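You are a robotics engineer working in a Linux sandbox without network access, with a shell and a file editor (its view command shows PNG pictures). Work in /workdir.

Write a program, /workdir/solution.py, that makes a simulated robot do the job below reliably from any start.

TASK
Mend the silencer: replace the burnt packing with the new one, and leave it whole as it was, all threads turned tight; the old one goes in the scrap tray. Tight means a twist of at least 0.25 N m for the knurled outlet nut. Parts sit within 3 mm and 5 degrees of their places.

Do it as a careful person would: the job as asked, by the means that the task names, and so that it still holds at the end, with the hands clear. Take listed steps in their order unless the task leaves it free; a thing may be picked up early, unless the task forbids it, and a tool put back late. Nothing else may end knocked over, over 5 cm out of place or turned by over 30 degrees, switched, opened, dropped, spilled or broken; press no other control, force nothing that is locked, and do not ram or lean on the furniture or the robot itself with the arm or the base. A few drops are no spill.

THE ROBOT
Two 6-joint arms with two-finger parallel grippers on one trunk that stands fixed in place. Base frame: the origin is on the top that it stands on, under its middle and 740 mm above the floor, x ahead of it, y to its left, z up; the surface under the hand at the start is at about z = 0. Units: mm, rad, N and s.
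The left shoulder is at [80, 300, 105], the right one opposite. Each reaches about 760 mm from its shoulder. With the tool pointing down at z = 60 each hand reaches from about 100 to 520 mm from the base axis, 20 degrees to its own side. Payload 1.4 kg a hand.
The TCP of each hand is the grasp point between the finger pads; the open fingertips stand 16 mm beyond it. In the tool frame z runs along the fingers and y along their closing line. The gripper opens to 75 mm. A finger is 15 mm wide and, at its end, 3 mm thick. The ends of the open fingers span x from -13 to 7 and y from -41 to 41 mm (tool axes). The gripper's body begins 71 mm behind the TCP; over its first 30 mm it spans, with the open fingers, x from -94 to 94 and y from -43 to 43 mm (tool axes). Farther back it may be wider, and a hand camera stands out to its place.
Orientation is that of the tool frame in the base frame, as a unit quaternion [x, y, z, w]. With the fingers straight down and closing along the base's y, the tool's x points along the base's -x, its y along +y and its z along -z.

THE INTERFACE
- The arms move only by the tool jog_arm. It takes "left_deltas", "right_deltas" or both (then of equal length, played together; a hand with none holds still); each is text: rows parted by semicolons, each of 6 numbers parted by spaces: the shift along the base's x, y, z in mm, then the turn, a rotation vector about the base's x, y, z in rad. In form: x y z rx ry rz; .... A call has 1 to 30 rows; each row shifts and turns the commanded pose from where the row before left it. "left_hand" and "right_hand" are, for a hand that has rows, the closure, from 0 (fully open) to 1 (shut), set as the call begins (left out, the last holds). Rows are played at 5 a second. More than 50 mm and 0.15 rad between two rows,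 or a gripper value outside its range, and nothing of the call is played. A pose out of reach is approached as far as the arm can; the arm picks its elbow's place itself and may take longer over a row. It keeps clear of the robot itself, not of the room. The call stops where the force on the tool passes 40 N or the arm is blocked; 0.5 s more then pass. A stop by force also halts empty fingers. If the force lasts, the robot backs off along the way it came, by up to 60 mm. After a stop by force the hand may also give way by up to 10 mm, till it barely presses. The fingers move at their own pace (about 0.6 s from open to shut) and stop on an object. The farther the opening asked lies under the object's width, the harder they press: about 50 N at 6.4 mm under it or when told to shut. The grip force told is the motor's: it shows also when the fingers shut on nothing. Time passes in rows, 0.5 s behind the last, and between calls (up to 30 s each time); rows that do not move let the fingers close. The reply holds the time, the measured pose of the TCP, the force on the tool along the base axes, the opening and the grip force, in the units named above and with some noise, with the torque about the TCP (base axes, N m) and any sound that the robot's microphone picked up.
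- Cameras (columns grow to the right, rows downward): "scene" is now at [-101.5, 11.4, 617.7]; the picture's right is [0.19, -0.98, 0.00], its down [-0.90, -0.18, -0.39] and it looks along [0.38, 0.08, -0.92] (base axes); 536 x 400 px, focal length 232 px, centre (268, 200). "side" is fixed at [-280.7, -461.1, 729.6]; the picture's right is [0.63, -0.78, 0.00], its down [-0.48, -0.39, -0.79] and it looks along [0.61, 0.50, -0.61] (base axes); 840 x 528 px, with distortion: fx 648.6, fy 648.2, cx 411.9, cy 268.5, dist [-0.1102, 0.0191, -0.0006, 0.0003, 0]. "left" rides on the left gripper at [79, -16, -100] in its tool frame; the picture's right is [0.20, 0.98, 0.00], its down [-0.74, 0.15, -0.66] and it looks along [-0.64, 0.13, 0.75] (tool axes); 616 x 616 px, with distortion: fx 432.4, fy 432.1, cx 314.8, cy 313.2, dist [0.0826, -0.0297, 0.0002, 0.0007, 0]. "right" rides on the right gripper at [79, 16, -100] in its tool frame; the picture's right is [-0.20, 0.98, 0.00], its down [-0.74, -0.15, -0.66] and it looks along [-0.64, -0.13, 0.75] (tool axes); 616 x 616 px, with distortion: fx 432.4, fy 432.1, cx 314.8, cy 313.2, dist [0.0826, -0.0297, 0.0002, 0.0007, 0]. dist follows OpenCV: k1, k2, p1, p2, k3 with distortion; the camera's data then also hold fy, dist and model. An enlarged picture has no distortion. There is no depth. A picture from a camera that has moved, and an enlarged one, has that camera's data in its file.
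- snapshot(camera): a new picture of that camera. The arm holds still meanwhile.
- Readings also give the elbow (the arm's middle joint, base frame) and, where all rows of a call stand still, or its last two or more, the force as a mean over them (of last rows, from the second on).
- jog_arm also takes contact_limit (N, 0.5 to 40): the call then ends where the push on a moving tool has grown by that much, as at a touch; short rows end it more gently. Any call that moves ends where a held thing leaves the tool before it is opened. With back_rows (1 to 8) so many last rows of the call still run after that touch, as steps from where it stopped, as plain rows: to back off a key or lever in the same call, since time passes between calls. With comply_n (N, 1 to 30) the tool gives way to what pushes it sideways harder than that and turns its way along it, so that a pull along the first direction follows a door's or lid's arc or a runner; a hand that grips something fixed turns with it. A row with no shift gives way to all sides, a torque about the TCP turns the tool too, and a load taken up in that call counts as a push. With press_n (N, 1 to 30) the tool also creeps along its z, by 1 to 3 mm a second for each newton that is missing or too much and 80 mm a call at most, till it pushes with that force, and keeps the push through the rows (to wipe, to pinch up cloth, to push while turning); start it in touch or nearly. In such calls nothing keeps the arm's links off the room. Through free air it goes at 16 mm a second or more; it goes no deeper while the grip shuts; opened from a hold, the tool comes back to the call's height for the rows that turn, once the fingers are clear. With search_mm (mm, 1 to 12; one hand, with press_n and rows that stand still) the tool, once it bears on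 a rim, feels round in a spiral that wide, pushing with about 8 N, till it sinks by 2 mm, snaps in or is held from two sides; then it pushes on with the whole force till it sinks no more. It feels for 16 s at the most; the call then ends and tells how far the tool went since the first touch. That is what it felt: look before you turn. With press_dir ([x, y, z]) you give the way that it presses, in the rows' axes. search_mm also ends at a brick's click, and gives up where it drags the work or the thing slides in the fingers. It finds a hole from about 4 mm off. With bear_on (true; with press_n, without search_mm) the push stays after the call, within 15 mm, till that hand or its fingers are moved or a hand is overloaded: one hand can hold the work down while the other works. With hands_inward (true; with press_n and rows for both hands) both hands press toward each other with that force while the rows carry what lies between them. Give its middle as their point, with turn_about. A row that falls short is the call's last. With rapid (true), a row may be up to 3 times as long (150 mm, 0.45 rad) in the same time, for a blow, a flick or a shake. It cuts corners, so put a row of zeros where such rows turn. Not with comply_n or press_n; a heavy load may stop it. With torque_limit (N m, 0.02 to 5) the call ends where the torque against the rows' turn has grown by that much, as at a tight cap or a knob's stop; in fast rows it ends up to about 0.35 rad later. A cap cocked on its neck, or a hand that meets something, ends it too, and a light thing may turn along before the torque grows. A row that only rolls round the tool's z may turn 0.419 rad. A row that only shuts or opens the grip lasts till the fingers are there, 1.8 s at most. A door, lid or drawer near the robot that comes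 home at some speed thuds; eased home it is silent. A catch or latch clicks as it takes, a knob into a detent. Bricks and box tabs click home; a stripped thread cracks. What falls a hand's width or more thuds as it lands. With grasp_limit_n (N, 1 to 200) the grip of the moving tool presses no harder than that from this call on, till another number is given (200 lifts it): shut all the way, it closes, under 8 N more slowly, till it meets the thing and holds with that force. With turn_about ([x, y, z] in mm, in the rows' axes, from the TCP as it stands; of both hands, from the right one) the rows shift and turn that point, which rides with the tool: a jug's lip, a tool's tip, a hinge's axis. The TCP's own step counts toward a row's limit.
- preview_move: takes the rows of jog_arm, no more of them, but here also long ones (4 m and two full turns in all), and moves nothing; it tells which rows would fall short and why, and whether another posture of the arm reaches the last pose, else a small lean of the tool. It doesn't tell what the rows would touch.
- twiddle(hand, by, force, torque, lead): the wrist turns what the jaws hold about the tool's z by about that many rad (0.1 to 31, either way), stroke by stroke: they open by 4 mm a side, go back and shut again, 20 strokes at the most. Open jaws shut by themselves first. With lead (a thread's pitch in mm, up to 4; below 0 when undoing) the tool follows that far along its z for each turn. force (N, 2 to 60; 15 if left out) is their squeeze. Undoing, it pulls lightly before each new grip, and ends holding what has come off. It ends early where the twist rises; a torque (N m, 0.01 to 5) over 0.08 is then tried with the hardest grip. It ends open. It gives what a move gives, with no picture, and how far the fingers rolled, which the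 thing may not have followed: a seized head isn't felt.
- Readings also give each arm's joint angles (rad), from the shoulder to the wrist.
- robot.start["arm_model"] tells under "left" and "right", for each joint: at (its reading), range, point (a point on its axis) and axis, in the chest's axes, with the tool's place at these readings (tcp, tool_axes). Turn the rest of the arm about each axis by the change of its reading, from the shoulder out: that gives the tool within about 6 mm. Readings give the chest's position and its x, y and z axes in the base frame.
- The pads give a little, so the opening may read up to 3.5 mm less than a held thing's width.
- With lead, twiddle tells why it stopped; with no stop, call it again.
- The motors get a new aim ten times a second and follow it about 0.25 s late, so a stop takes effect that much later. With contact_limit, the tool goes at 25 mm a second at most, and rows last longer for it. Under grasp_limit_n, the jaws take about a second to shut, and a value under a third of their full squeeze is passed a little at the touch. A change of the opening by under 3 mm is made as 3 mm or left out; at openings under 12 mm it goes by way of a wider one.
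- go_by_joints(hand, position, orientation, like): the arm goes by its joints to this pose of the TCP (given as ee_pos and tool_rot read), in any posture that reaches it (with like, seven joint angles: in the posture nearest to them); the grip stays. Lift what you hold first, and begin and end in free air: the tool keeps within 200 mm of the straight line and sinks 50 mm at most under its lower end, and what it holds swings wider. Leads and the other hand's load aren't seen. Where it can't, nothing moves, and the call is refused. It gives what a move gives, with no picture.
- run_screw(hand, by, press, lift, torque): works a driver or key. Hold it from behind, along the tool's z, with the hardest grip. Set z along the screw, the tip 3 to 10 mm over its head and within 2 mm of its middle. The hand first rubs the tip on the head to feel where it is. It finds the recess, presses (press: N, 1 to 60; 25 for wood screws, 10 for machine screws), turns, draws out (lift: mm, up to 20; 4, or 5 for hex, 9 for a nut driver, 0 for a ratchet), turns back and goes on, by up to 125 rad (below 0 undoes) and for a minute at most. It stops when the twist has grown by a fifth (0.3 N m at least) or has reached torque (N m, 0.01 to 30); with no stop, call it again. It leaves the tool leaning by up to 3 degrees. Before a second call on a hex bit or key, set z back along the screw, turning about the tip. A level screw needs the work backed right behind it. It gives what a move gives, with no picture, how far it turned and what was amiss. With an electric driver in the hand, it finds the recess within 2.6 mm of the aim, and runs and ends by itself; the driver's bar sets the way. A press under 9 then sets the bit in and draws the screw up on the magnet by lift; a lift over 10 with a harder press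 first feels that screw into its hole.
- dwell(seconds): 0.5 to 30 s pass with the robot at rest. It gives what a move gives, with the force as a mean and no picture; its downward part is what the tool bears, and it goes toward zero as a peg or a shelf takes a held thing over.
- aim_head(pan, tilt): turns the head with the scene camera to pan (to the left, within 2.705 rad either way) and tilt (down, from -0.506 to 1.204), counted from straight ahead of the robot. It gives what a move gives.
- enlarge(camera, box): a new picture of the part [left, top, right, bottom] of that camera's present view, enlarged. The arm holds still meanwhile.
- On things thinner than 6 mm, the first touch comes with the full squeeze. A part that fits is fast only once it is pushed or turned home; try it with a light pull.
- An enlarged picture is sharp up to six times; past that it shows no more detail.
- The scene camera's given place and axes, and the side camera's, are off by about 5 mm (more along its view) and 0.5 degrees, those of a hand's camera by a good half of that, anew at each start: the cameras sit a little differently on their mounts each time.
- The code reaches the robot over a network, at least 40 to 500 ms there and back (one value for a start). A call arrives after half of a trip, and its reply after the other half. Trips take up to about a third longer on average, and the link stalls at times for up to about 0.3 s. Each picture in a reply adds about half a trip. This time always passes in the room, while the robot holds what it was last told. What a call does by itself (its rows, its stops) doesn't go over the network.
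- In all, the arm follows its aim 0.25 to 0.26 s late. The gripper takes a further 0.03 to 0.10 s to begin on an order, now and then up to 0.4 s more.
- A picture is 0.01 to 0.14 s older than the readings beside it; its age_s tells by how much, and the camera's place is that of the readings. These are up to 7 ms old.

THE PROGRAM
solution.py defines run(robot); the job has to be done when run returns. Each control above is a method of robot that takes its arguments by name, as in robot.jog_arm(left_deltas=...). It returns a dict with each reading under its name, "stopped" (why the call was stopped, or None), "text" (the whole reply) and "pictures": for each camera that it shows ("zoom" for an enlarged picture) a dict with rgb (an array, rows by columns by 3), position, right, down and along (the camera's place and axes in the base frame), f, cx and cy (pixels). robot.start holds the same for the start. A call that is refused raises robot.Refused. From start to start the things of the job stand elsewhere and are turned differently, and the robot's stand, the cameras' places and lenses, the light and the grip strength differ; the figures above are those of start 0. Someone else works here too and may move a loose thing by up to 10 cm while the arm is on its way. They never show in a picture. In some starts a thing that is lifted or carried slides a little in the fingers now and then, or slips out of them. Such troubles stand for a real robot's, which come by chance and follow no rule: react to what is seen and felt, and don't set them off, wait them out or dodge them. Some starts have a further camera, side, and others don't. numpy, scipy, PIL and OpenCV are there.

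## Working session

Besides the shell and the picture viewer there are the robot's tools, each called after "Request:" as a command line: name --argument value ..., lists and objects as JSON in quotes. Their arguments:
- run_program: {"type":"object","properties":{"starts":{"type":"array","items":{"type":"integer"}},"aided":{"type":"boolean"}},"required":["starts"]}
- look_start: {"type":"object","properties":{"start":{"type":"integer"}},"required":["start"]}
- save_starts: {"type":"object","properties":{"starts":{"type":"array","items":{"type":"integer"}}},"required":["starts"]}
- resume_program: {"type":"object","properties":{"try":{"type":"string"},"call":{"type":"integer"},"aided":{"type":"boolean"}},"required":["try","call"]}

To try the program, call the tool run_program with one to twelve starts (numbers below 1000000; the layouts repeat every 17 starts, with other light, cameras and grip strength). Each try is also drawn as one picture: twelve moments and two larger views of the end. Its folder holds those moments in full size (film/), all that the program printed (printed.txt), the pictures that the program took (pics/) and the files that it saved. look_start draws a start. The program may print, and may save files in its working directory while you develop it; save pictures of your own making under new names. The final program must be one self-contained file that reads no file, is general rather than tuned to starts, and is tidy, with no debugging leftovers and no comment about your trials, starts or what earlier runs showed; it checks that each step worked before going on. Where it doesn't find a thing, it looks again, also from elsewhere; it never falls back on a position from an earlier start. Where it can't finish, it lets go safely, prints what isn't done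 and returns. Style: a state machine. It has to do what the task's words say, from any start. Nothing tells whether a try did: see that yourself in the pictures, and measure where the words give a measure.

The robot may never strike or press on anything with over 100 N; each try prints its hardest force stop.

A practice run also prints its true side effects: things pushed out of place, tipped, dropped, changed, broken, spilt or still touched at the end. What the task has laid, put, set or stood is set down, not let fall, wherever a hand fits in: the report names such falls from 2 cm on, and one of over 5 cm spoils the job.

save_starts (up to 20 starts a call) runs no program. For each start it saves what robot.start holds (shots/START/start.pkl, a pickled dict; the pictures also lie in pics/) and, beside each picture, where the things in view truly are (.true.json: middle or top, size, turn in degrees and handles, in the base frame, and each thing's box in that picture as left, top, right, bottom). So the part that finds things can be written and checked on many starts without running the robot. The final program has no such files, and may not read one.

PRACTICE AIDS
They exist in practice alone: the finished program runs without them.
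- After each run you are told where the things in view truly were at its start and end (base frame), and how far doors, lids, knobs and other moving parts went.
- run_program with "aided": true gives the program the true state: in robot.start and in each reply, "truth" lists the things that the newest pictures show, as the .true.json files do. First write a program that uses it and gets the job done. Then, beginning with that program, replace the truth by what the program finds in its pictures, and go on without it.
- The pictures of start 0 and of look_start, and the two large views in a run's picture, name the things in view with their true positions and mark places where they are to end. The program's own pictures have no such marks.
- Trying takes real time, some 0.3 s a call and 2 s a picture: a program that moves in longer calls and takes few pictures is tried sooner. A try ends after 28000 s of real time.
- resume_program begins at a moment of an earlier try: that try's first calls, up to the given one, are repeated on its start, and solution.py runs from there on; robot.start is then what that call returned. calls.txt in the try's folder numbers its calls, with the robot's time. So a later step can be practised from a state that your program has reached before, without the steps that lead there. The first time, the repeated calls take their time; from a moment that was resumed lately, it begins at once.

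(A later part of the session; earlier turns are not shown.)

```bash
cd /workdir && cat src/50_scene.py
```

```text
# --------------------------------------------------------------------- scene

FIXTURE, TABLE, TRAY, HAND, LOST = "fixture", "table", "tray", "hand", "lost"
CELL = 4.0
GRID = np.stack(np.meshgrid(np.arange(-120, 761, CELL), np.arange(-700, 701, CELL), 0, indexing="ij"), -1)[:, :, 0]

# Tests for a paint, on red, green and blue as shares of the table's brightness.
HUES = {"red": lambda r, g, b: (r > 2 * g) & (r > 1.8 * b) & (g < 1.3 * b + 0.03) & (r > 0.3),
        "orange": lambda r, g, b: (r > 1.35 * g) & (g > 1.35 * b) & (r > 0.3),
        "teal": lambda r, g, b: (g > 1.5 * r) & (b > 1.3 * r) & (g > 0.2),
        "white": lambda r, g, b: (g > 1.1) & (r > 1.1),
        "brown": lambda r, g, b: (r < 0.65) & (r > 1.15 * b),
        "dark": lambda r, g, b: (r + g + b < 2.0) & (r < 1.15 * b) & (g < 1.3 * r)}


@dataclass(eq=False)
class Part:
    name: str
    shape: object
    hue: str
    seat: float = 0.0  # height of its middle when it sits on the fixture
    gates: tuple = ()  # heights of its middle at which it has to pass an edge on its way down to there
    squeeze: float = 0.0
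    where: str = LOST
    pose: np.ndarray = None

    @property
    def group(self):
        return [(self.shape, np.eye(4))]

    @property
    def flat(self):
        return self.shape.top < 15

    @property
    def opening(self):
        return min(2 * self.shape.radius + 18, Arm.WIDEST)

    @property
    def approach(self):
        """How far the open hand draws back along its fingers to be clear of it."""
        return 30.0 if self.flat else self.shape.span + 20


def blurred(image, mm):
    return cv2.GaussianBlur(image.astype(np.float32), (0, 0), mm / CELL)


def from_above(view, height):
    """The view on the grid at this height: colours as shares of the table's, and where it is bare."""
    pixels = view.project(GRID + Z * height)
    shown = view.shows(pixels, 0) & ((GRID - view.eye) @ view.pose[:3, 2] > 40)
    colours = view.colours(pixels) * shown[..., None]
    near = shown & (np.abs(GRID[..., 0] - 230) < 200) & (np.abs(GRID[..., 1]) < 400)
    colours /= np.median(colours[near]) + 1 if near.any() else 255
    shade = np.log(colours + 0.1)
    slope = length(np.concatenate(np.gradient(shade, axis=(0, 1)), -1))
    plain = (slope < 0.06) & (np.abs(shade.mean(-1)) < 0.55) & (np.ptp(shade, axis=-1) < 0.15)
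    plain = cv2.morphologyEx(plain.astype(np.uint8), cv2.MORPH_OPEN, np.ones((3, 3)))
    _, labels = cv2.connectedComponents(plain, connectivity=4)
    sizes = np.bincount(labels[GRID[..., 0] < 400], minlength=labels.max() + 1)
    bare = (sizes[labels] > 600) & (plain > 0)
    light = (blurred(colours * bare[..., None], 40) + 0.01) / (blurred(bare, 40)[..., None] + 0.01)
    return colours / light, bare


def covered(view, height, solids, margin):
    """Where these solids stand on the grid, or hide it from the view."""
    points = GRID[::2, ::2] + Z * height
    shares = np.r_[np.linspace(0, 0.25, 12), np.linspace(0.3, 0.85, 12)][:, None, None, None]
    hidden = clearance(points + (view.eye - points) * shares, solids, margin + 1).min(0) < margin
    return cv2.resize(hidden.astype(np.uint8), GRID.shape[1::-1], interpolation=cv2.INTER_NEAREST) > 0


def likely_places(view, hue, height, radius, solids):
    """Places where a thing of this hue and size may be, the likeliest first."""
    unknown = ~covered(view, height, solids, 3)
    colours, bare = from_above(view, height)
    painted = HUES[hue](*np.moveaxis(colours, -1, 0)) & unknown
    density = blurred(painted * np.where(bare, 0.2, 1), 0.8 * radius)
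    peaks = (density == cv2.dilate(density, np.ones((7, 7)))) & (density > 0.04)
    rings = [np.abs(length(GRID - peak) - 1.5 * radius - 25) < 10 for peak in GRID[peaks]]
    scores = np.sqrt(density[peaks]) * [((bare & ~painted) | ~unknown)[ring].mean() ** 2 for ring in rings]
    return GRID[peaks][np.argsort(-scores)[:5]] + Z * height


def painted_share(view, shape, pose, hue, screens):
    """How much of what the view shows of a turned part has the given hue."""
    points = apply(pose, shape.points() * [0.8, 0.8, 0.3])
    pixels = view.project(points)
    seen = view.shows(pixels) & (clearance(view.sight_lines(points), screens, 1).min(0) > 0)
    if not seen.any():
        return 0.0
    around = view.colours(view.project(circle(36) * (shape.span + 12) + place(pose) * (X + Y)))
    return HUES[hue](*(view.colours(pixels[seen])[:, :3] / np.median(around)).T).mean()


class Clutter:
    """Whatever else stands about: a tapering block over each patch that is not bare table."""

    span = np.inf

    def __init__(self, view, solids):
        _, self.bare = from_above(view, 0)
        busy = (~self.bare & ~covered(view, 0, solids, 16)).astype(np.uint8)
        busy = cv2.morphologyEx(busy, cv2.MORPH_OPEN, np.ones((5, 5)))
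        outside, inside = (cv2.distanceTransform(mask, cv2.DIST_L2, 5) for mask in (1 - busy, busy))
        self.field = np.minimum(outside - inside, 1000) * CELL

    def distance(self, points):
        cells = np.clip(np.rint((points - GRID[0, 0])[:, :2] / CELL).astype(int), 0, np.array(self.field.shape) - 1)
        beside = self.field[cells[:, 0], cells[:, 1]] + 0.2 * np.maximum(points[:, 2] - 40, 0)
        return np.maximum(beside, points[:, 2] - 290)


class Table:
    span = np.inf

    @staticmethod
    def distance(points):
        return points[:, 2]


class Head:
    """The camera on the mast."""

    def __init__(self, robot):
        self.robot, self.wide = robot, None
        robot.aim_head(pan=0.0, tilt=1.0)
        self.belief = Belief(np.zeros(6), [4, 4, 7, *[0.45 * DEG] * 3])

    def camera(self, errors):
        return self.wide.told @ nudged(np.eye(4), errors)

    def look(self):
        self.wide = View(self.robot.snapshot(camera="scene")["pictures"]["scene"])
        self.wide.pose = self.camera(self.belief.mean)
        return self.wide

    def zoom(self, point, radius):
        half = radius * self.wide.scale(point)
        middle = np.clip(self.wide.project(point), half, self.wide.size - half)
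        box = [int(v) for v in (*(middle - half), *(middle + half))]
        view = View(self.robot.enlarge(camera="scene", box=box)["pictures"]["zoom"])
        view.pose = self.camera(self.belief.mean)
        return view


class Scene:
    """Where everything is, as last seen."""

    MAST = [(Rod(-20 * Z, 40 * Z, 55), np.eye(4)), (Rod(80 * Z, [-190, 0, 480], 45), np.eye(4))]
    THREAD = 6.0  # how far the nut runs down its thread
    DOUBT = spread([4, 4, 2], 2)  # how far two cameras may differ on where a thing is

    def __init__(self, robot, arms):
        self.head, self.arms = Head(robot), arms
        self.tray = Part("scrap tray", Tray(), "dark")
        self.old = Part("burnt packing", packing("dark", "pale"), "brown", 59, (166,), 15)
        self.new = Part("new packing", packing("white", "white"), "white", 59, (166,), 15)
        self.can = Part("can", CAPPED_CAN, "teal", 59, (176, 139, 94, 69), 30)
        self.cap = Part("end cap", CAP, "dark", 106, (141, 114), 25)
        self.nut = Part("nut", NUT, "orange", 124.4, (139.3,), 60)
        self.fixture = self.clutter = None

    @property
    def parts(self):
        """From the bottom up; the cap counts as part of the can as long as it sits in it."""
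        return [self.old, self.new, self.can, *([self.cap] if self.can.shape is CAN else []), self.nut]

    @property
    def stack(self):
        return [part for part in self.parts if part.where == FIXTURE]

    def seat(self, part):
        return self.fixture @ shift(Z * part.seat)

    def seated(self, part):
        leeway = 3.5 + self.THREAD * (part is self.nut)
        return part.where == FIXTURE and bool(part.pose[2, 3] < part.seat + leeway)

    def things(self, but=()):
        """The known things that lie or stand somewhere."""
        loose = [part for part in (self.tray, *self.parts) if part.where not in (HAND, LOST) and part not in but]
        return [(Fixture(), self.fixture)] * (self.fixture is not None) + [(part.shape, part.pose) for part in loose]

    def screens(self, but=()):
        """Everything known that may stand in a picture's way."""
        return self.things(but) + self.MAST + [solid for arm in self.arms for solid in arm.solids()]

    def obstacles(self, arm, but=()):
        """What this arm must keep clear of, the table first."""
        other = [solid for other in self.arms if other is not arm for solid in other.solids()]
        clutter = [(self.clutter, np.eye(4))] if self.clutter else []
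        return [(Table, np.eye(4)), *self.things(but), *self.MAST, *arm.foot_solids(), *other, *clutter]

    def update(self, view):
        """Check the loose things against a view, and look for those that are not where they were."""
        if self.fixture is None and not (view is self.head.wide and self.find_fixture(view)):
            return
        for part in (self.tray, self.old, self.new, self.can, self.nut):
            self.keep_track(part, view)
        if self.can.where != LOST and self.nut.where != FIXTURE:
            self.check_cap(view)
        if self.cap in self.parts:
            self.keep_track(self.cap, view)

    def missing(self):
        return [part for part in (self.tray, *self.parts) if part.where == LOST]

    def keep_track(self, part, view):
        if part.where == LOST:
            if not self.find_on_core(part, view):
                self.find(part, view, np.inf)
        elif part.where != FIXTURE and not self.confirm(part, view):
            self.find(part, view, 140)
        if part is not self.tray and part.where in (TABLE, TRAY):
            inside = self.tray.where != LOST and (np.abs(place(inverse(self.tray.pose) @ part.pose))[:2] < Tray.HALF).all()
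            part.where = TRAY if inside else TABLE

    def closer(self, view, point, radius):
        return self.head.zoom(point, radius) if view is self.head.wide else view

    def find_fixture(self, view):
        """The silencer as it is at first; from here on it is what all else is measured from."""
        parts = [self.can, self.nut]
        group = [(Fixture(), np.eye(4))] + [(part.shape, shift(Z * part.seat)) for part in parts]
        for point in likely_places(view, "red", 5, 55, self.screens()):
            close = self.head.zoom(point + 50 * Z, 125)
            guesses = shift(point * (X + Y)) @ spin(Z, np.arange(8) * np.pi / 8)
            fit = fit_pose(close, group, guesses, spread([15, 15, 7], [0.6, 0.6, 12]))
            if fit.score > 0.6:
                sight = place(fit.pose) - close.eye
                self.fixture = aligned(shift(-0.7 * sight * fit.pose[2, 3] / sight[2]) @ fit.pose, Z)
                self.fixture[2, 3] = 0
                self.head.belief.learn(close, self.head.camera, group, self.fixture)
                view.pose = self.head.camera(self.head.belief.mean)
                for part in (*parts, self.old):
                    part.pose, part.where = self.seat(part), FIXTURE
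                return True
        return False

    def recognise(self, part, view, guesses, covariance):
        """The pose of the part if the view shows both its outline and its colour there, else None."""
        screens = self.screens([part])
        fit = fit_pose(view, part.group, guesses, covariance, screens)
        shown = fit.merit > 0.47 and painted_share(view, part.shape, fit.pose, part.hue, screens) > 0.15
        return fit.pose if shown else None

    def confirm(self, part, view):
        close = self.closer(view, place(part.pose), part.shape.span + 25)
        return self.recognise(part, close, [part.pose], self.DOUBT) is not None

    def has_moved(self, part):
        """Whether the head sees the part's place, and the part is not there."""
        close = self.closer(self.head.look(), place(part.pose), part.shape.span + 25)
        fit = fit_pose(close, part.group, [part.pose], self.DOUBT, self.screens([part]))
        return fit.count > 0 and (fit.score < 0.7 or length(place(fit.pose) - place(part.pose)) > 9)

    def find(self, part, view, within):
        """Search the table for the part, up to so far from where it was."""
        shape = part.shape
        height = min(shape.radius, (shape.top - shape.bottom) / 2)
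        for point in likely_places(view, part.hue, height, shape.radius, self.screens([part])):
            if part.pose is None or length(point - place(part.pose)) < within:
                close = self.closer(view, point, shape.span + 30)
                guesses = shift(point * (X + Y)) @ shape.rests()
                pose = self.recognise(part, close, guesses, spread([12, 12, 1], [1, 1, 14]))
                if pose is not None and clearance(apply(pose, shape.points()), self.things([part])).min() > -6:
                    part.pose, part.where = pose, TABLE
                    return

    def find_on_core(self, part, view):
        """See whether a part that got away has slid down the core."""
        if part.pose is None or not part.gates or length((place(part.pose) - place(self.fixture))[:2]) > 60:
            return False
        heights = np.array([part.seat + self.THREAD * (part is self.nut), *part.gates])
        close = self.closer(view, place(self.fixture) + 110 * Z, 110)
        pose = self.recognise(part, close, self.fixture @ shift(np.outer(heights, Z)), spread([1.5, 1.5, 3], 1.5))
        if pose is not None:
            part.pose, part.where = pose, FIXTURE
        return pose is not None

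    def check_cap(self, view):
        """See whether the cap sits in the can, and in which end."""
        can, cap = self.can, self.cap
        close = self.closer(view, place(can.pose), 90)
        seen = self.recognise(can, close, [can.pose], self.DOUBT)
        if seen is None:
            return
        screens = self.screens([can, cap]) + [(CAN, seen)]
        flips = [flip for flip in (np.eye(4), spin(X, np.pi)) if (seen @ flip)[2, 2] > -0.5]
        fits = [fit_pose(close, cap.group, [seen @ flip @ shift(Z * (cap.seat - can.seat))], spread(1, 1), screens)
                for flip in flips]
        best = int(np.argmax([fit.merit for fit in fits]))
        if fits[best].score > 0.55:
            can.shape, can.pose = CAPPED_CAN, can.pose @ flips[best]
        elif can.shape is CAPPED_CAN and fits[0].count > 25:
            can.shape, cap.pose, cap.where = CAN, fits[0].pose, LOST
```

```bash
cd /workdir && cat src/60_plan.py src/70_hands.py
```

```text
# ------------------------------------------------------------------ planning

AROUND = spin(Z, np.arange(36) * np.pi / 18)
END_ON = -38  # the tilt of a grip, in degrees, at which the hand's camera sees the part end on


@dataclass
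class Berth:
    """A place where a part rests, and the height from which it comes straight down to it."""

    where: str
    pose: np.ndarray
    lift: float


def grips_for(part):
    """Poses of the part between the fingers, and how much each falls short of the ideal."""
    if part.flat:
        choices = [(tilt, 0, 10.5, abs(tilt) / 40) for tilt in (*range(-25, 26, 5), -75, -65, -55, 55, 65, 75)]
    else:
        tilts = {tilt: abs(abs(tilt) - 45) / 50 + max(30 - abs(tilt - END_ON), 0) / 50 for tilt in range(-85, 86, 10)}
        holds = ((-4, 0, 0.2), (8, 0, 0), (20, 0, 0.2), (27, 0, 0.6), (8, 8, 0.7), (27, 8, 1.1))
        choices = [(tilt, height, depth, cost + extra) for tilt, cost in tilts.items() for height, depth, extra in holds]
    tools = [tool_pose(Z * height, 0, tilt * DEG) @ shift(-Z * depth) for tilt, height, depth, _ in choices]
    return inverse(np.array(tools)), np.array([choice[3] for choice in choices])


class Planner:
    """Chooses grips, stances and ways that the joints allow and that touch nothing."""

    # Changes of shoulder, elbow and wrist that raise the hand where a straight rise is out of reach.
    FOLDS = np.array([[0, lean, elbow, wrist, 0, 0] for lean, elbow, wrist in (
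        (-0.1, 0, 0), (-0.2, 0, 0), (0, -0.15, 0), (0, -0.3, 0), (-0.2, -0.2, 0), (-0.4, 0.2, 0), (-0.2, 0, -0.3))])

    def __init__(self, scene):
        self.scene = scene
        self.shunned = []  # tool poses that have led to trouble, and how many mm and degrees to keep from each

    def seat(self, part):
        return Berth(FIXTURE, self.scene.seat(part), part.gates[0] + 10 - part.seat)

    @staticmethod
    def berth_of(part):
        if part.where == FIXTURE:
            return Berth(FIXTURE, part.pose, max(part.gates[0] + 10 - part.pose[2, 3], 10))
        sunk = max(-apply(part.pose, part.shape.points())[:, 2].min(), 0)
        return Berth(part.where, shift(Z * sunk) @ part.pose, 45)

    def in_tray(self, part):
        for offset in (0 * X, -20 * X, 25 * Y, -25 * Y):
            yield Berth(TRAY, self.scene.tray.pose @ shift(offset + Z * Tray.FLOOR) @ part.shape.standing(), 55)

    def parking(self, arm, part):
        """Bare spots within easy reach of the arm and well away from everything else."""
        scene = self.scene
        cost = length(GRID - place(scene.fixture)) / 400 + np.abs(length(GRID - arm.chain.foot) - 290) / 120
        for _, pose in scene.things([part]):
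            cost += np.maximum(200 - length((GRID - place(pose))[..., :2]), 0) / 50
        cost += np.maximum(110 - clearance(GRID + 30 * Z, scene.obstacles(arm, [part])[1:], 110), 0) / 20
        cost[(blurred(scene.clutter.bare, 20) < 0.9) | (GRID[..., 0] < 120)] = np.inf
        spots = []
        for _ in range(3):
            spots.append(GRID[np.unravel_index(cost.argmin(), cost.shape)])
            cost[length(GRID - spots[-1]) < 70] = np.inf
        for rest in (part.shape.standing(), *part.shape.lying(np.arange(8) * np.pi / 4)):
            yield from (Berth(TABLE, shift(spot) @ rest, 35) for spot in spots)

    def stances(self, arm, part, berth, grips):
        """Tool poses all round the berth for each grip, and their merit; -inf where they won't do."""
        tools = berth.pose @ AROUND @ inverse(grips)[:, None]
        backed = tools @ shift(-Z * part.approach)
        q = arm.joints(np.array([tools, backed, shift(Z * berth.lift) @ tools]))
        margin = arm.margin(q).min(0)
        able = (margin > 0.07) & (np.abs(q[..., 4]).max(0) < 1.25)
        for pose, mm, degrees in self.shunned:
            apart = difference(tools[able], pose)
            able[able] = (length(apart[:, :3]) > mm) | (length(apart[:, 3:]) > degrees * DEG)
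        merit = np.full(able.shape, -np.inf)
        if able.any():
            q = q[:2, able]
            fingers, body = np.min(arm.room(q, part.opening, self.scene.obstacles(arm, [part])), 1)
            body = np.minimum(body, arm.room(q[0], part.opening, [(part.shape, berth.pose)])[1] + 3)
            least = 0.5 if part.flat else 3
            to_foot = np.min([length(place(tools[able]) - other.chain.foot) for other in self.scene.arms], 0)
            ease = (3 * np.minimum(margin[able], 0.3) - 0.4 * np.abs(q[0, :, 4]) - 0.15 * np.abs(q[0, :, 5])
                    + np.minimum(body, 25) / 40 + np.minimum(fingers, 10) / 20
                    - max(length(place(berth.pose) - arm.chain.foot) - 380, 0) / 250
                    - np.maximum(150 - to_foot, 0) / 15)
            merit[able] = np.where((fingers > least) & (body > 8), ease, -np.inf)
        return tools, merit

    def grasp(self, part, source, berths_for):
        """The best arm, tool pose and grip for taking a part from source to one of an arm's berths."""
        grips, costs = grips_for(part)
        ends = [source.pose]
        if source.pose[2, 2] < 0.9 and part.shape.reversible:
            ends.append(source.pose @ spin(X, np.pi))
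        best, choice = -np.inf, None
        for arm in self.scene.arms:
            starts = [self.stances(arm, part, Berth(source.where, end, source.lift), grips) for end in ends]
            tools, taking = (np.concatenate(column, 1) for column in zip(*starts))
            usable = np.isfinite(taking).any(1)
            for berth in berths_for(arm) if usable.any() else ():
                merit = taking.max(1) - costs
                merit[usable] += self.stances(arm, part, berth, grips[usable])[1].max(1)
                k = merit.argmax()
                if merit[k] > best:
                    best, choice = merit[k], (arm, tools[k, taking[k].argmax()], grips[k])
                if np.isfinite(merit[k]):
                    break
        return choice

    def placement(self, arm, berths):
        """The first berth that suits the held part, the tool pose, and how far short the hand must stop."""
        for berth in berths:
            for gap in (0, 4, 8, 14):
                raised = Berth(berth.where, shift(Z * gap) @ berth.pose, berth.lift - gap)
                tools, merit = self.stances(arm, arm.part, raised, arm.grip[None])
                if np.isfinite(merit).any():
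                    return berth, shift(-Z * gap) @ tools[0, merit.argmax()], gap
        raise Trouble(f"the {arm.part.name} cannot be put down the way it is held")

    def stroke(self, part):
        """The arm and the longest sweep of tool poses, anticlockwise, for turning the nut."""
        grips, costs = grips_for(part)
        grips, costs = grips[costs < 1], costs[costs < 1]
        best, choice = 3, None
        for arm in self.scene.arms:
            tools, merit = self.stances(arm, part, self.seat(part), grips)
            for k, able in enumerate(np.isfinite(merit)):
                for first in np.flatnonzero(able & ~np.roll(able, 1)):
                    count = np.roll(able, -first).argmin()
                    if count - 8 * costs[k] > best:
                        best, choice = count - 8 * costs[k], (arm, np.roll(tools[k], -first, 0)[:count])
        if choice is None:
            raise Trouble("no hand has room to turn the nut")
        return choice

    def vantages(self, arm):
        """Different tool poses, high over the table, from which the hand's camera sees the fixture."""
        aims = apply(arm.nominal_mount, np.outer([230, 280, 330], [0, -0.2, 1]))
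        tools = shift(place(self.scene.fixture) + 60 * Z) @ AROUND @ tool_pose(0 * Z, 0, np.arange(8) * 0.1)[:, None]
        q = arm.joints(tools.reshape(-1, 1, 4, 4) @ shift(-aims)).reshape(-1, 6)
        q = q[arm.margin(q) > 0.15]
        q = q[(arm.frames(q)[-1][:, 2, 3] > 175) & (self.gaps(arm, q) > 29)]
        while len(q):
            nearest = q[length(q - arm.joints(arm.pose)).argmin()]
            q = q[length(q - nearest) > 0.6]
            yield arm.frames(nearest)[-1]

    def gaps(self, arm, q):
        """Clearance of the arm and its load at each of these joint angles."""
        solids = self.scene.obstacles(arm)
        gaps = np.minimum(*arm.room(q, arm.width, solids))
        if arm.part:
            load = arm.frames(q)[-1] @ arm.grip
            gaps = np.minimum(gaps, clearance(apply(load, arm.part.shape.points()), solids, 30).min(-1))
            if arm.part.shape is CAPPED_CAN:
                gaps[load[:, 2, 2] < min(0.94, load[0, 2, 2] - 0.02)] = -np.inf
        return gaps

    def route(self, arm, goal):
        """Tool poses to goal, straight in the joints or by way of higher and nearer poses."""
        ends = [arm.pose, goal]
        first, last = arm.joints(np.array(ends))
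        if not np.isfinite(last).all():
            raise Trouble(f"the {arm.side} arm cannot reach that far")
        end_gaps = 0.8 * self.gaps(arm, np.array([first, last])) - 1
        detours = []
        for end in ends:
            out = unit((place(end) - arm.chain.foot) * (X + Y))
            offsets = [Z * up + out * radial for up in (30, 60, 100, 150, 200) for radial in (0, -60, -130, 70)]
            q = arm.joints(np.array([*shift(offsets) @ end, *(end @ shift(-Z * back) for back in (40, 90))]))
            q = np.vstack([q, arm.joints(end) + self.FOLDS])
            detours.append([arm.joints(end), *q[arm.margin(q) > 0.07]])
        known = {}

        def leg(start, end):
            return np.linspace(start, end, int(np.abs(end - start).max() / 0.035) + 2)

        def narrowest(start, end):
            """The least gap on a leg, leaving out what the closeness to either end excuses."""
            key = (*start, *end)
            if key not in known:
                q = leg(start, end)
                gaps = self.gaps(arm, q)
                excused = gaps > (end_gaps + 50 * np.abs(q[:, None] - [first, last]).max(-1)).min(1)
                known[key] = gaps[~excused].min(initial=np.inf)
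            return known[key]

        ways = [np.array([first, a, b, last]) for a in detours[0] for b in detours[1]]
        ways.sort(key=lambda way: length(np.diff(way, axis=0)).sum())
        for least in (18, 8):
            for way in ways:
                if all(narrowest(*way[[k, k + 1]]) > least for k in (0, 2, 1)):
                    return arm.frames(np.vstack([leg(*pair) for pair in zip(way, way[1:])]))[-1]
        raise Trouble(f"no clear way for the {arm.side} arm")


# ------------------------------------------------------------------ handling

def centred_over(berth, pose, height):
    """The part's pose brought onto the berth's axis, so far above it, with no needless spin."""
    goal = aligned(pose, berth.pose[:3, 2] * np.sign(pose[:3, 2] @ berth.pose[:3, 2]))
    goal[:3, 3] = place(berth.pose) + Z * height
    return goal


class Hands:
    """Takes parts, puts them down and turns the nut, guided by the hand cameras."""

    PITCH = 1.5
    ASIDE = (1.0, 220, 230, 0.45)

    def __init__(self, scene, planner):
        self.scene, self.planner = scene, planner
        self.stance = None  # the tool pose that a hand last set out for

    # Getting about.

    def travel(self, arm, goal):
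        """Go to goal by a clear way; where the arm is stopped, go back the way it came."""
        self.stance = goal
        route = self.planner.route(arm, goal)
        stop = arm.follow(route, 0.6 if arm.part else 1.0)
        if stop:
            here = length(arm.joints(route) - arm.joints(arm.pose)).argmin()
            arm.follow(route[max(here - 1, 0)::-1][:12], 0.5)
            raise Trouble(f"the {arm.side} arm stopped: {stop}")

    @staticmethod
    def post(arm, swing, out, up, tilt):
        """A tool pose in the arm's own plane, swung outwards about its foot."""
        foot = arm.chain.foot
        return shift(foot) @ spin(Z, np.sign(foot[1]) * swing) @ tool_pose([out, 0, up], 0, tilt)

    def resting(self, arm):
        return length(place(arm.pose) - place(self.post(arm, *self.ASIDE))) < 30

    def rest(self, arm):
        """Swing the arm aside, out of the work and of the head's view."""
        if not self.resting(arm):
            self.travel(arm, self.post(arm, *self.ASIDE))

    def back_off(self, arm, distance):
        """Draw the open hand back along its fingers, as far as the joints and the room allow."""
        poses = arm.pose @ shift(np.outer(np.linspace(0, -distance, 13), Z))
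        q = arm.joints(poses)
        _, room = arm.room(np.nan_to_num(q), arm.width, self.scene.obstacles(arm))
        count = np.r_[((arm.margin(q) > 0.02) & (room > min(room[0] - 2, 4)))[1:], False].argmin()
        if count:
            arm.note_sag()
            arm.follow(poses[1:count + 1], 0.4)

    # Looking.

    def views(self):
        """Pictures of the table: from the head, then also from each hand in turn as it looks about."""
        scene = self.scene
        yield scene.head.look()
        for arm in scene.arms:
            for swing in (0.9, -0.7, -1.3):
                self.travel(arm, self.post(arm, swing, 190, 185, 0.15))
                yield scene.head.look()
                yield self.look(arm)
            self.rest(arm)

    def look(self, arm):
        """A picture from the hand, which measures the part in it and calibrates the arm."""
        scene, view = self.scene, arm.look()
        if arm.part:
            self.measure_grip(arm, view)
        if scene.fixture is not None:
            firm = [scene.can] * scene.seated(scene.can)
            group = [(Fixture(), np.eye(4))] + [(part.shape, shift(Z * part.seat)) for part in firm]
            screens = scene.things(firm)[1:] + scene.MAST + arm.hand_solids()
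            arm.learn_joints(view, group, scene.fixture, screens)
        return view

    def measure_grip(self, arm, view):
        """Find the part between the fingers, looking further if it seems to have slid."""
        part, tool = arm.part, arm.pose
        screens, fits = [(Gripper(arm.width), tool), *self.scene.things(self.scene.stack)[1:]], []
        for mm, degrees, swings in ((1.5, 2, [0]), (6, 8, [0]), (10, 10, [-0.6, -0.3, 0.3, 0.6])):
            guesses = tool @ spin(Y, np.array(swings)) @ arm.grip
            fits.append(fit_pose(view, part.group, guesses, spread([mm, 1, mm], [1, degrees, 1], tool), screens))
            if fits[-1].score > 0.65:
                break
        best = fits[np.argmax([fit.score - 0.06 * k for k, fit in enumerate(fits)])]
        if best.score < 0.45 or not arm.spans(part):
            raise Trouble(f"the {part.name} is not seen in the hand")
        arm.grip = inverse(tool) @ best.pose

    def sight(self, arm, part):
        """Measure a resting part with the hand camera."""
        view = self.look(arm)
        screens = self.scene.things([part]) + arm.hand_solids()
        loose = spread([1, 1, 2], 0.7) if part.where == FIXTURE else spread([6, 6, 1], [1, 1, 6])
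        fit = fit_pose(view, part.group, [part.pose], arm.belief.doubt(arm.camera, part.pose) + loose, screens)
        if fit.score < 0.45:
            part.where = LOST
            raise Trouble(f"the {part.name} is not where it was")
        part.pose = fit.pose

    # Taking.

    def reach_for(self, arm, part, tool):
        """Bring the open fingers round the part, looking at it on the way in."""
        grip = inverse(tool) @ part.pose
        arm.open(part.opening)
        self.travel(arm, tool @ shift(-Z * (part.approach + 8)))
        for back in (part.approach, 0.4 * part.approach, 0):
            self.sight(arm, part)
            arm.reach(part.pose @ inverse(grip) @ shift(-Z * back), 0.3, 3 if back else 1.5)

    @staticmethod
    def close_on(arm, part):
        arm.shut(part.squeeze)
        if not arm.spans(part):
            raise Trouble(f"the fingers did not close on the {part.name}")

    def lift(self, arm, part):
        """Draw the gripped part straight up and see that it has come along."""
        height, start = self.planner.berth_of(part).lift, arm.pose
        arm.part, arm.grip, part.where = part, inverse(start) @ part.pose, HAND
        for rise in sorted({min(14, height), height}):
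            arm.reach(shift(Z * rise) @ start, 0.2, 2.5)
            self.look(arm)

    # Putting down.

    @staticmethod
    def tool_over(arm, berth, height):
        return centred_over(berth, arm.load, height) @ inverse(arm.grip)

    @staticmethod
    def height_over(arm, berth):
        return arm.load[2, 3] - berth.pose[2, 3]

    def steer(self, arm, berth, height):
        """Bring the part to this height over its berth, true on the berth's axis."""
        arm.reach(self.tool_over(arm, berth, height), 0.15, 2)
        self.look(arm)

    def sink(self, arm, berth, height):
        """Lower the part softly, whether it gets there or comes to bear on something."""
        tool = self.tool_over(arm, berth, height)
        arm.move(line(arm.pose, tool), 0.06)
        self.look(arm)
        return tool

    def pass_gate(self, arm, berth, gate):
        """Lower the part past an edge; if it lands on it, feel round, or lift and aim again."""
        for _ in range(3):
            for above in (9, 6, 3):
                self.steer(arm, berth, gate + above)
            tool = self.sink(arm, berth, gate - 9)
            for radius in (2.5, 4.5):
                if self.height_over(arm, berth) > gate - 4:
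                    arm.move([*shift(radius * np.tile(circle(12), (2, 1))) @ tool, tool], 0.06)
                    self.look(arm)
            if self.height_over(arm, berth) <= gate - 4:
                return
        raise Trouble(f"the {arm.part.name} does not go down into its place")

    def clear_core(self, arm):
        """If the held part is still round the core, draw it off upwards."""
        seat = self.planner.seat(arm.part)
        if length((place(arm.load) - place(seat.pose))[:2]) < 15 and self.height_over(arm, seat) < seat.lift - 5:
            arm.reach(shift(Z * (seat.lift - self.height_over(arm, seat))) @ arm.pose, 0.2, 2.5)

    def put(self, arm, berths):
        """Carry the held part to one of the berths, set it down there and let go."""
        scene, part = self.scene, arm.part
        berth, tool, gap = self.planner.placement(arm, berths)
        self.clear_core(arm)
        self.travel(arm, shift(Z * berth.lift) @ tool)
        self.look(arm)
        if berth.where == TRAY and scene.has_moved(scene.tray):
            scene.tray.where = LOST
            scene.find(scene.tray, scene.head.wide, 140)
            raise Trouble("the scrap tray is not where it was")
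        for gate in part.gates if berth.where == FIXTURE else ():
            self.pass_gate(arm, berth, gate - part.seat)
        if not (berth.where == FIXTURE and part is scene.nut):
            self.set_down(arm, berth, gap)
        self.let_go(arm, berth.where)

    def set_down(self, arm, berth, gap):
        if self.height_over(arm, berth) > 12:
            self.steer(arm, berth, 7 + gap / 2)
        for push in (4, 10, 18):
            self.sink(arm, berth, gap / 2 - push)
            if self.height_over(arm, berth) < gap + {FIXTURE: 2.5, TABLE: 6, TRAY: 9}[berth.where]:
                return
        raise Trouble(f"the {arm.part.name} does not come down to its place")

    def let_go(self, arm, where):
        """Open, draw back, and see where the part has come to rest."""
        part = arm.part
        part.pose, part.where = arm.load, where
        arm.open(part.opening)
        self.back_off(arm, part.approach)
        self.sight(arm, part)

    # Turning the nut.

    def stroke(self, arm, sweep, sense, pace, **options):
        """Swing the open hand back, grip the nut and turn it along the sweep, following the thread."""
        nut = self.scene.nut
        level = shift(Z * (nut.pose[2, 3] - nut.seat)) @ sweep
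        here = length(difference(level, arm.pose)[:, 3:]).argmin()
        arm.move(level[here::-1])
        arm.sag[:3] += 0.6 * difference(level[0], arm.pose)[:3]
        self.close_on(arm, nut)
        start = arm.pose
        climb = sense * self.PITCH * np.arange(len(sweep)) / len(AROUND) + min(2 * sense, 0)
        stop = arm.follow(shift(np.outer(climb, Z)) @ level, pace, **options)
        if stop and "torque" not in stop:
            raise Trouble(f"the {arm.side} arm stopped: {stop}")
        nut.pose = centred_over(self.planner.seat(nut), nut.pose, nut.pose[2, 3] - nut.seat)
        return bool(stop), length(difference(arm.pose, start)[3:])

    @staticmethod
    def comes_away(arm):
        """Pull lightly on what the fingers hold; if it stays, relax again."""
        aim, height = arm.aim, arm.pose[2, 3]
        arm.jog(shift(np.outer([2, 6, 8], Z)) @ aim)
        if arm.pose[2, 3] > height + 4.5:
            return True
        arm.jog([aim])
        return False

    def release_nut(self, arm):
        """Open the fingers; returns how far the nut still is over its seat."""
        nut = self.scene.nut
        arm.open(nut.opening)
        self.sight(arm, nut)
        return nut.pose[2, 3] - nut.seat
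```

```bash
cd /workdir && cat src/80_job.py; cat dev/hooks.py dev/drop.py dev/cases.txt dev/twist.py; cat tr.sh
```

```text
# ----------------------------------------------------------------------- job

class Job:
    """The state machine: each state is a method that returns the next state, or None at the end."""

    MOST_STATES, MOST_SETBACKS = 200, 20
    TWIST = 0.5  # N m, with a margin over the 0.25 that is asked

    def __init__(self, robot):
        self.robot = robot
        self.scene = Scene(robot, [Arm(robot, "left"), Arm(robot, "right")])
        self.planner = Planner(self.scene)
        self.hands = Hands(self.scene, self.planner)
        self.part = self.goal = None  # the part being moved, and where it is to go
        self.deliveries = 0  # tries at putting it down
        self.tight = False

    def run(self):
        state, setbacks = self.survey, 0
        for _ in range(self.MOST_STATES):
            try:
                state = state()
            except (Trouble, self.robot.Refused) as trouble:
                print(f"Setback: {trouble}.")
                state, setbacks = self.recover, setbacks + 1
            if state is None or setbacks > self.MOST_SETBACKS:
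                break
        self.stand_down()
        undone = self.undone()
        print("Not done: " + "; ".join(undone) + "." if undone else "The silencer is mended.")

    # States.

    def survey(self):
        """Hands aside, then look until everything is accounted for."""
        scene = self.scene
        for arm in scene.arms:
            self.hands.rest(arm)
        for view in self.hands.views():
            scene.update(view)
            if not scene.missing():
                break
        for arm in scene.arms:
            self.hands.rest(arm)
        if scene.missing():
            raise Trouble("not found: " + ", ".join(part.name for part in scene.missing()))
        if scene.clutter is None:
            scene.clutter = Clutter(scene.head.look(), scene.screens())
        return self.choose if all(arm.sightings for arm in scene.arms) else self.calibrate

    def calibrate(self):
        """Let each hand see the fixture from a safe distance before it comes near anything."""
        for arm in self.scene.arms:
            for vantage in self.planner.vantages(arm):
                if arm.sightings >= 2:
                    break
                self.hands.travel(arm, vantage)
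                self.hands.look(arm)
            self.hands.rest(arm)
        if not all(arm.sightings for arm in self.scene.arms):
            raise Trouble("a hand's camera does not see the fixture")
        return self.choose

    def choose(self):
        """Strip the core of whatever is wrong on it, then build it up in order."""
        scene = self.scene
        stack, wanted = scene.stack, scene.parts[1:]
        if stack != wanted[:len(stack)] or not all(map(scene.seated, stack)):
            self.part, self.goal = stack[-1], TRAY if stack[-1] is scene.old else TABLE
            return self.unscrew_nut if self.part is scene.nut else self.pick_up
        if scene.old.where != TRAY:
            self.part, self.goal = scene.old, TRAY
            return self.pick_up
        if len(stack) < len(wanted):
            self.part, self.goal = wanted[len(stack)], FIXTURE
            return self.pick_up
        return None if self.tight else self.tighten_nut

    def unscrew_nut(self):
        hands, nut = self.hands, self.scene.nut
        self.tight = False
        arm, sweep = self.reach_for_nut()
        for _ in range(25):
            hands.stroke(arm, sweep, 1, 1.0)
            gripped = arm.pose
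            if hands.comes_away(arm):
                nut.pose = arm.pose @ inverse(gripped) @ nut.pose
                self.part, self.goal, self.deliveries = nut, TABLE, 0
                hands.lift(arm, nut)
                return self.deliver
            hands.release_nut(arm)
        raise Trouble("the nut does not come off")

    def pick_up(self):
        """Take the part in a grip that suits its goal, or else a stop on the table on the way there."""
        part = self.part
        choice = self.clear_grasp()
        if choice is None:
            self.goal = TABLE
            choice = self.clear_grasp()
        if choice is None:
            self.planner.shunned.clear()
            raise Trouble(f"no hand has room to take the {part.name}")
        arm, tool, grip = choice
        part.pose, self.deliveries = tool @ grip, 0
        self.hands.reach_for(arm, part, tool)
        self.hands.close_on(arm, part)
        self.hands.lift(arm, part)
        return self.deliver

    def deliver(self):
        """Put the held part where it is to go; if that keeps failing, on the table for a new grip."""
        arm = self.loaded_arm()
        self.deliveries += 1
        if self.deliveries > 2 or self.goal == TRAY and self.scene.tray.where == LOST:
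            self.goal = TABLE
        self.hands.put(arm, self.berths(arm))
        return self.survey

    def tighten_nut(self):
        """Run the nut down until the twist stops it twice in a row; start afresh if it binds or won't bite."""
        hands, nut = self.hands, self.scene.nut
        arm, sweep = self.reach_for_nut()
        heights, stopped = [nut.pose[2, 3] - nut.seat], False
        while not self.tight:
            was_stopped, pace = stopped, 0.3 if stopped else 0.5 if heights[-1] < 2 else 0.8
            stopped, turned = hands.stroke(arm, sweep[::-1], -1, pace, torque_limit=self.TWIST)
            heights.append(hands.release_nut(arm))
            firm = was_stopped and stopped and turned < 0.5
            self.tight = firm and heights[-1] < 2.2
            if not self.tight and (firm or len(heights) > 8 and heights[-1] > heights[-9] - 1):
                print("Setback: the nut does not run down its thread.")
                hands.back_off(arm, nut.approach)
                return self.unscrew_nut
        hands.back_off(arm, nut.approach)
        return self.survey

    def recover(self):
        """Find out what the hands still hold, get them clear, and go on from there."""
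        hands = self.hands
        self.planner.shunned += [(hands.stance, 150, 12)] * (hands.stance is not None)
        hands.stance = None
        arm = self.loaded_arm()
        if arm:
            arm.jog([arm.aim])
            if arm.spans(arm.part):
                arm.note_sag()
                return self.deliver
            arm.part.pose, arm.part.where = arm.load, LOST
        for arm in self.scene.arms:
            if not hands.resting(arm):
                arm.open()
                hands.back_off(arm, 70)
        return self.survey

    # Helpers of the states.

    def loaded_arm(self):
        return next((arm for arm in self.scene.arms if arm.part), None)

    def berths(self, arm):
        if self.goal == FIXTURE:
            return [self.planner.seat(self.part)]
        return self.planner.in_tray(self.part) if self.goal == TRAY else self.planner.parking(arm, self.part)

    def clear_grasp(self):
        """The best grasp that the robot does not refuse for being too near itself."""
        for _ in range(60):
            choice = self.planner.grasp(self.part, self.planner.berth_of(self.part), self.berths)
            if choice is None:
                break
            arm, tool, _ = choice
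            way = tool @ shift(np.outer([-self.part.approach - 8, -self.part.approach / 2, 5], Z))
            if arm.keeps_clear_of_itself([*way, shift(30 * Z) @ tool]):
                return choice
            self.planner.shunned.append((tool, 5, 4))
        return None

    def reach_for_nut(self):
        nut = self.scene.nut
        arm, sweep = self.planner.stroke(nut)
        nut.pose = centred_over(self.planner.seat(nut), self.scene.seat(nut), nut.pose[2, 3] - nut.seat)
        self.hands.reach_for(arm, nut, shift(Z * (nut.pose[2, 3] - nut.seat)) @ sweep[len(sweep) // 2])
        return arm, sweep

    def stand_down(self):
        """Set down whatever is still held, and take the hands away."""
        for arm in self.scene.arms:
            try:
                if arm.part:
                    arm.follow(line(arm.pose, shift(-Z * arm.load[2, 3]) @ arm.pose), 0.3, contact_limit=12)
                    arm.part.pose, arm.part.where = arm.load, LOST
                if not self.hands.resting(arm):
                    arm.open()
                    self.hands.back_off(arm, 70)
                    self.hands.rest(arm)
            except (Trouble, self.robot.Refused) as trouble:
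                print(f"The {arm.side} hand could not get clear: {trouble}.")

    def undone(self):
        scene = self.scene
        undone = [f"the {part.name} is not in its place" for part in scene.parts[1:] if not scene.seated(part)]
        undone += ["the burnt packing is not in the scrap tray"] * (scene.old.where != TRAY)
        return undone + ["the nut has not been tightened"] * (not self.tight)


def run(robot):
    Job(robot).run()


# ---- dev hooks
import pickle, sys, os, time, traceback
np.set_printoptions(precision=1, suppress=True, linewidth=220)
_print0 = print
_TR = open('trace.txt', 'w', buffering=1)
_ST = {'n': 0, 'clock': 0.0, 'truth': None, 'pic': None, 'k': 0}
_K = np.array([1, 1, 1, 57.3, 57.3, 57.3])
def _t(*a): _print0('%3d %5.1f' % (_ST['n'], _ST['clock']), *a, file=_TR)
def _who(d=2):
    f = sys._getframe(d); n = []
    while f and len(n) < 3:
        if f.f_code.co_name not in ('follow', 'move', 'jog', '_jog', 'learn', '_learn', '<lambda>', 'g'): n.append(f.f_code.co_name)
        f = f.f_back
    return '<'.join(n)
def _truth(name):
    t = _ST['truth']
    if not t: return ''
    t = t['things'] if isinstance(t, dict) else t
    return ' '.join('%s%s/%s' % (o['name'].split()[-1 if 'pack' not in o['name'] else 0], [int(v) for v in o['centre']], o['tilt']) for o in t if 'centre' in o and any(k in o['name'] for k in name))
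_jog0 = Arm.jog
def _jog(self, steps, closure=None, **o):
    a0 = self.aim; opts = dict(o); stop = _jog0(self, steps, closure, **o); r = _ST['reply']
    extra = [l for l in r['text'].split('\n') if not l.startswith(('clock', 'left_', 'right_', 'chest', 'head', 'truth')) and 'joints allow' not in l]
    _t(self.side[0], _who(), 'n%d' % len(steps), 'd', difference(steps[-1], a0)[:3], '' if closure is None else 'c%.2f' % closure, opts or '', 'p', place(self.pose), 'lag', difference(self.aim, self.reading) * _K,
       'F', np.array(r[self.side + '_contact_force']), 'Tz %.2f' % r[self.side + '_torque'][2], 'w', self.width, ('!! ' + str(extra)) if extra else '')
    return stop
Arm.jog = _jog
_fit0 = fit_pose
_NAMES = {'nut': ['nut'], 'can': ['silencer can', 'cap'], 'cap': ['cap'], 'Tra': ['tray'], 'old': ['burnt'], 'new': ['new']}
def fit_pose(view, group, guesses, covariance, screens=()):
    f = _fit0(view, group, guesses, covariance, screens); sh = group[0][0]
    name = type(sh).__name__[:3] if not isinstance(sh, Lathe) else 'nut' if sh is NUT else 'cap' if sh is CAP else 'can' if sh.radius > 28 else 'old' if sh.paints[4] == 'dark' else 'new'
    _t('   fit', name, _who(), 's%.2f n%d' % (f.score, f.count), 'at', place(f.pose), 'tilt %.1f' % (axis_angle(f.pose[:3, 2], Z) / DEG), 'd', difference(f.pose, guesses[0]) * _K if len(guesses) == 1 else '', _truth(_NAMES.get(name, [])))
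    if not hasattr(view, 'dbg'):
        view.dbg = np.clip(view.rgb[:, :, ::-1], 0, 255).astype(np.uint8).copy(); view.dbgn = _ST['n']
    o = Outline(view, group, f.pose, screens)
    if len(o.points):
        off, ok = o.match(3)
        for u, g in zip(o.pixels, ok & (abs(off) < 1.5)):
            cv2.circle(view.dbg, (int(u[0] * 16), int(u[1] * 16)), 20, ((0, 255, 255) if name == 'Fix' else (0, 255, 0)) if g else (255, 0, 255), -1, cv2.LINE_AA, 4)
    cv2.imwrite('o%03d.jpg' % view.dbgn, view.dbg, [cv2.IMWRITE_JPEG_QUALITY, 80])
    if _SAVE_FITS: _FITS.append((view.dbgn, view.cam, name, _who(), view.pose.copy(), group, guesses, covariance, [s for s in screens], f, _ST['truth']))
    return f
_SAVE_FITS = True; _FITS = []
def print(*a, **k):
    if 'file' not in k: _t("==", *a)
    if _ST.setdefault('said', []).count(a) < 2: _print0('@%d' % _ST['n'], *[str(v)[:110] for v in a], **k)
    _ST['said'].append(a)
def _state(name):
    f = getattr(Job, name)
    def g(self):
        _t('==', name, getattr(self.part, 'name', ''), self.goal, [(p.name[:3], p.where[:3]) for p in self.scene.parts] if name == 'choose' else '')
        if name in ('choose', 'recover'): _ST['next'] = self.next = name; _dump('%03d' % _ST['n'])
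        return f(self)
    setattr(Job, name, g)
for _n in ('survey', 'calibrate', 'choose', 'unscrew_nut', 'pick_up', 'deliver', 'tighten_nut', 'recover'): _state(_n)
_share0 = painted_share
def painted_share(view, shape, pose, hue, screens):
    v = _share0(view, shape, pose, hue, screens); _t('   share', hue, '%.2f' % v); return v
_run0 = run
def _hook(robot):
    for name in ('snapshot', 'enlarge', 'jog_arm', 'aim_head', 'dwell', 'preview_move'):
        def wrap(f):
            def g(**k):
                r = f(**k); _ST['n'] += 1; _ST['reply'] = r; _ST['clock'] = r.get('clock', _ST['clock']); _ST['truth'] = r.get('truth'); return r
            return g
        setattr(robot, name, wrap(getattr(robot, name)))
def run(robot):
    _hook(robot)
    try: _run0(robot)
    except Exception:
        _t(traceback.format_exc()); _print0(traceback.format_exc()[-150:]); _dump('crash')
    with open('fits.pkl', 'wb') as f: _P(f).dump(_FITS)
_view0 = View.__init__
def _view(self, picture):
    _view0(self, picture); self.cam = {k: v for k, v in picture.items() if k != 'rgb'}
View.__init__ = _view
_init0 = Job.__init__
def _init(self, robot):
    _init0(self, robot); _ST['job'] = self
Job.__init__ = _init
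def _plain(o):
    if isinstance(o, dict): return {k: _plain(v) for k, v in o.items()}
    if isinstance(o, (list, tuple)): return type(o)(_plain(v) for v in o)
    return o
class _P(pickle.Pickler):
    def persistent_id(self, o):
        if o is _ST['job'].robot: return 'robot'
        if isinstance(o, type) and globals().get(o.__name__) is o: return 'g:' + o.__name__
        if isinstance(o, Lathe):
            for n in ('NUT', 'CAN', 'CAP', 'CAPPED_CAN'):
                if globals()[n] is o: return 'g:' + n
    def reducer_override(self, o):
        if not isinstance(o, type) and globals().get(type(o).__name__) is type(o) and hasattr(o, '__dict__'): return (object.__new__, (type(o),), o.__dict__)
        return NotImplemented
def _dump(tag):
    if 'job' in _ST:
        with open('job_%s.pkl' % tag, 'wb') as f: _P(f).dump(_ST['job'])

exec(open('/workdir/dev/load.py').read())
def _resume(path, n):
    global _run0
    def _run0(robot):
        J = _load('/workdir/runs/' + path + '/job_%03d.pkl' % n, robot); _ST['job'] = J; _ST['n'] = n
        s0 = Job.survey
        def survey(self):
            Job.survey = s0; return getattr(self, self.next)
        Job.survey = survey; J.run()

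# dev only: let go of a part mid-carry to exercise the recovery
_CASES = eval(open('/workdir/dev/cases.txt').read())
for _k in range(99):
    try: os.mkdir('/tmp/cases/%d' % _k); break
    except FileExistsError: pass
_CASE = _CASES[_k % len(_CASES)]; _print0('case', _CASE); _CNT = {}
_follow0 = Arm.follow
def _follow(self, poses, pace=1.0, **o):
    who = _who(2)
    if self.part is not None:
        key = (self.part.name[:3], 'travel' if who.startswith('travel<put') else 'lift' if who.startswith('reach<lift') else '')
        if key[1] == 'travel' or key[1] == 'lift' and length(place(poses[-1]) - place(self.pose)) > 18:
            _CNT[key] = _CNT.get(key, 0) + 1
            if (*key, _CNT[key]) == _CASE[:3]:
                k = max(1, int(len(poses) * _CASE[3])); _follow0(self, poses[:k], pace, **o)
                _t('== DROP at', place(self.load)); _print0('drop', place(self.load).round())
                self.jog([self.aim], 1 - min(self.width + 9, 75) / 75); self.jog([self.aim] * 3); self.jog([self.aim], 1.0); self.aim = self.reading
                return 'the held thing left the tool'
    return _follow0(self, poses, pace, **o)
Arm.follow = _follow
[('nut','lift',1,0.6),('nut','travel',1,0.3),('nut','travel',2,0.6),('can','lift',1,0.4),('can','travel',1,0.8),('can','lift',2,0.7),
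 ('can','travel',2,0.5),('bur','lift',1,0.5),('bur','travel',1,0.45),('new','lift',1,0.9),('new','travel',1,0.6),('nut','travel',2,0.95)]

_stand0 = Job.stand_down
def _stand(self):
    _stand0(self)
    if not self.tight: return
    _t('== TWIST TEST')
    arm, sweep = self.reach_for_nut(); nut = self.scene.nut
    level = shift(Z * (nut.pose[2, 3] - nut.seat)) @ sweep
    arm.shut(60); side = arm.side; a0 = arm.aim; r0 = arm.reading; T = []
    c = place(nut.pose) + place(arm.aim) - place(arm.pose)
    for k in range(0, 16):
        arm.jog([shift(c) @ spin(Z, 0.008 * k) @ shift(-c) @ a0]); T.append((-_ST['reply'][side + '_torque'][2], difference(arm.reading, r0)[5] / DEG))
    _t('twist', ' '.join('%.2f@%.1f' % t for t in T))
    _print0('breakaway %.2f, running %.2f' % (max(t[0] for t in T), np.median([t[0] for t in T[-3:]])))
    arm.open(); self.hands.back_off(arm, 50); self.robot.snapshot(camera='scene')
Job.stand_down = _stand
#!/bin/bash
# tr.sh run from to [grep -v pattern]
awk -v a=$2 -v b=$3 '($1+0>=a && $1+0<=b)' runs/$1/trace.txt | grep -Ev "${4:-^$}" | sed -e 's/<transfer//; s/<run//g; s/  */ /g; s/\[ /[/g; s/ \]/]/g' | cut -c1-${5:-175}
```

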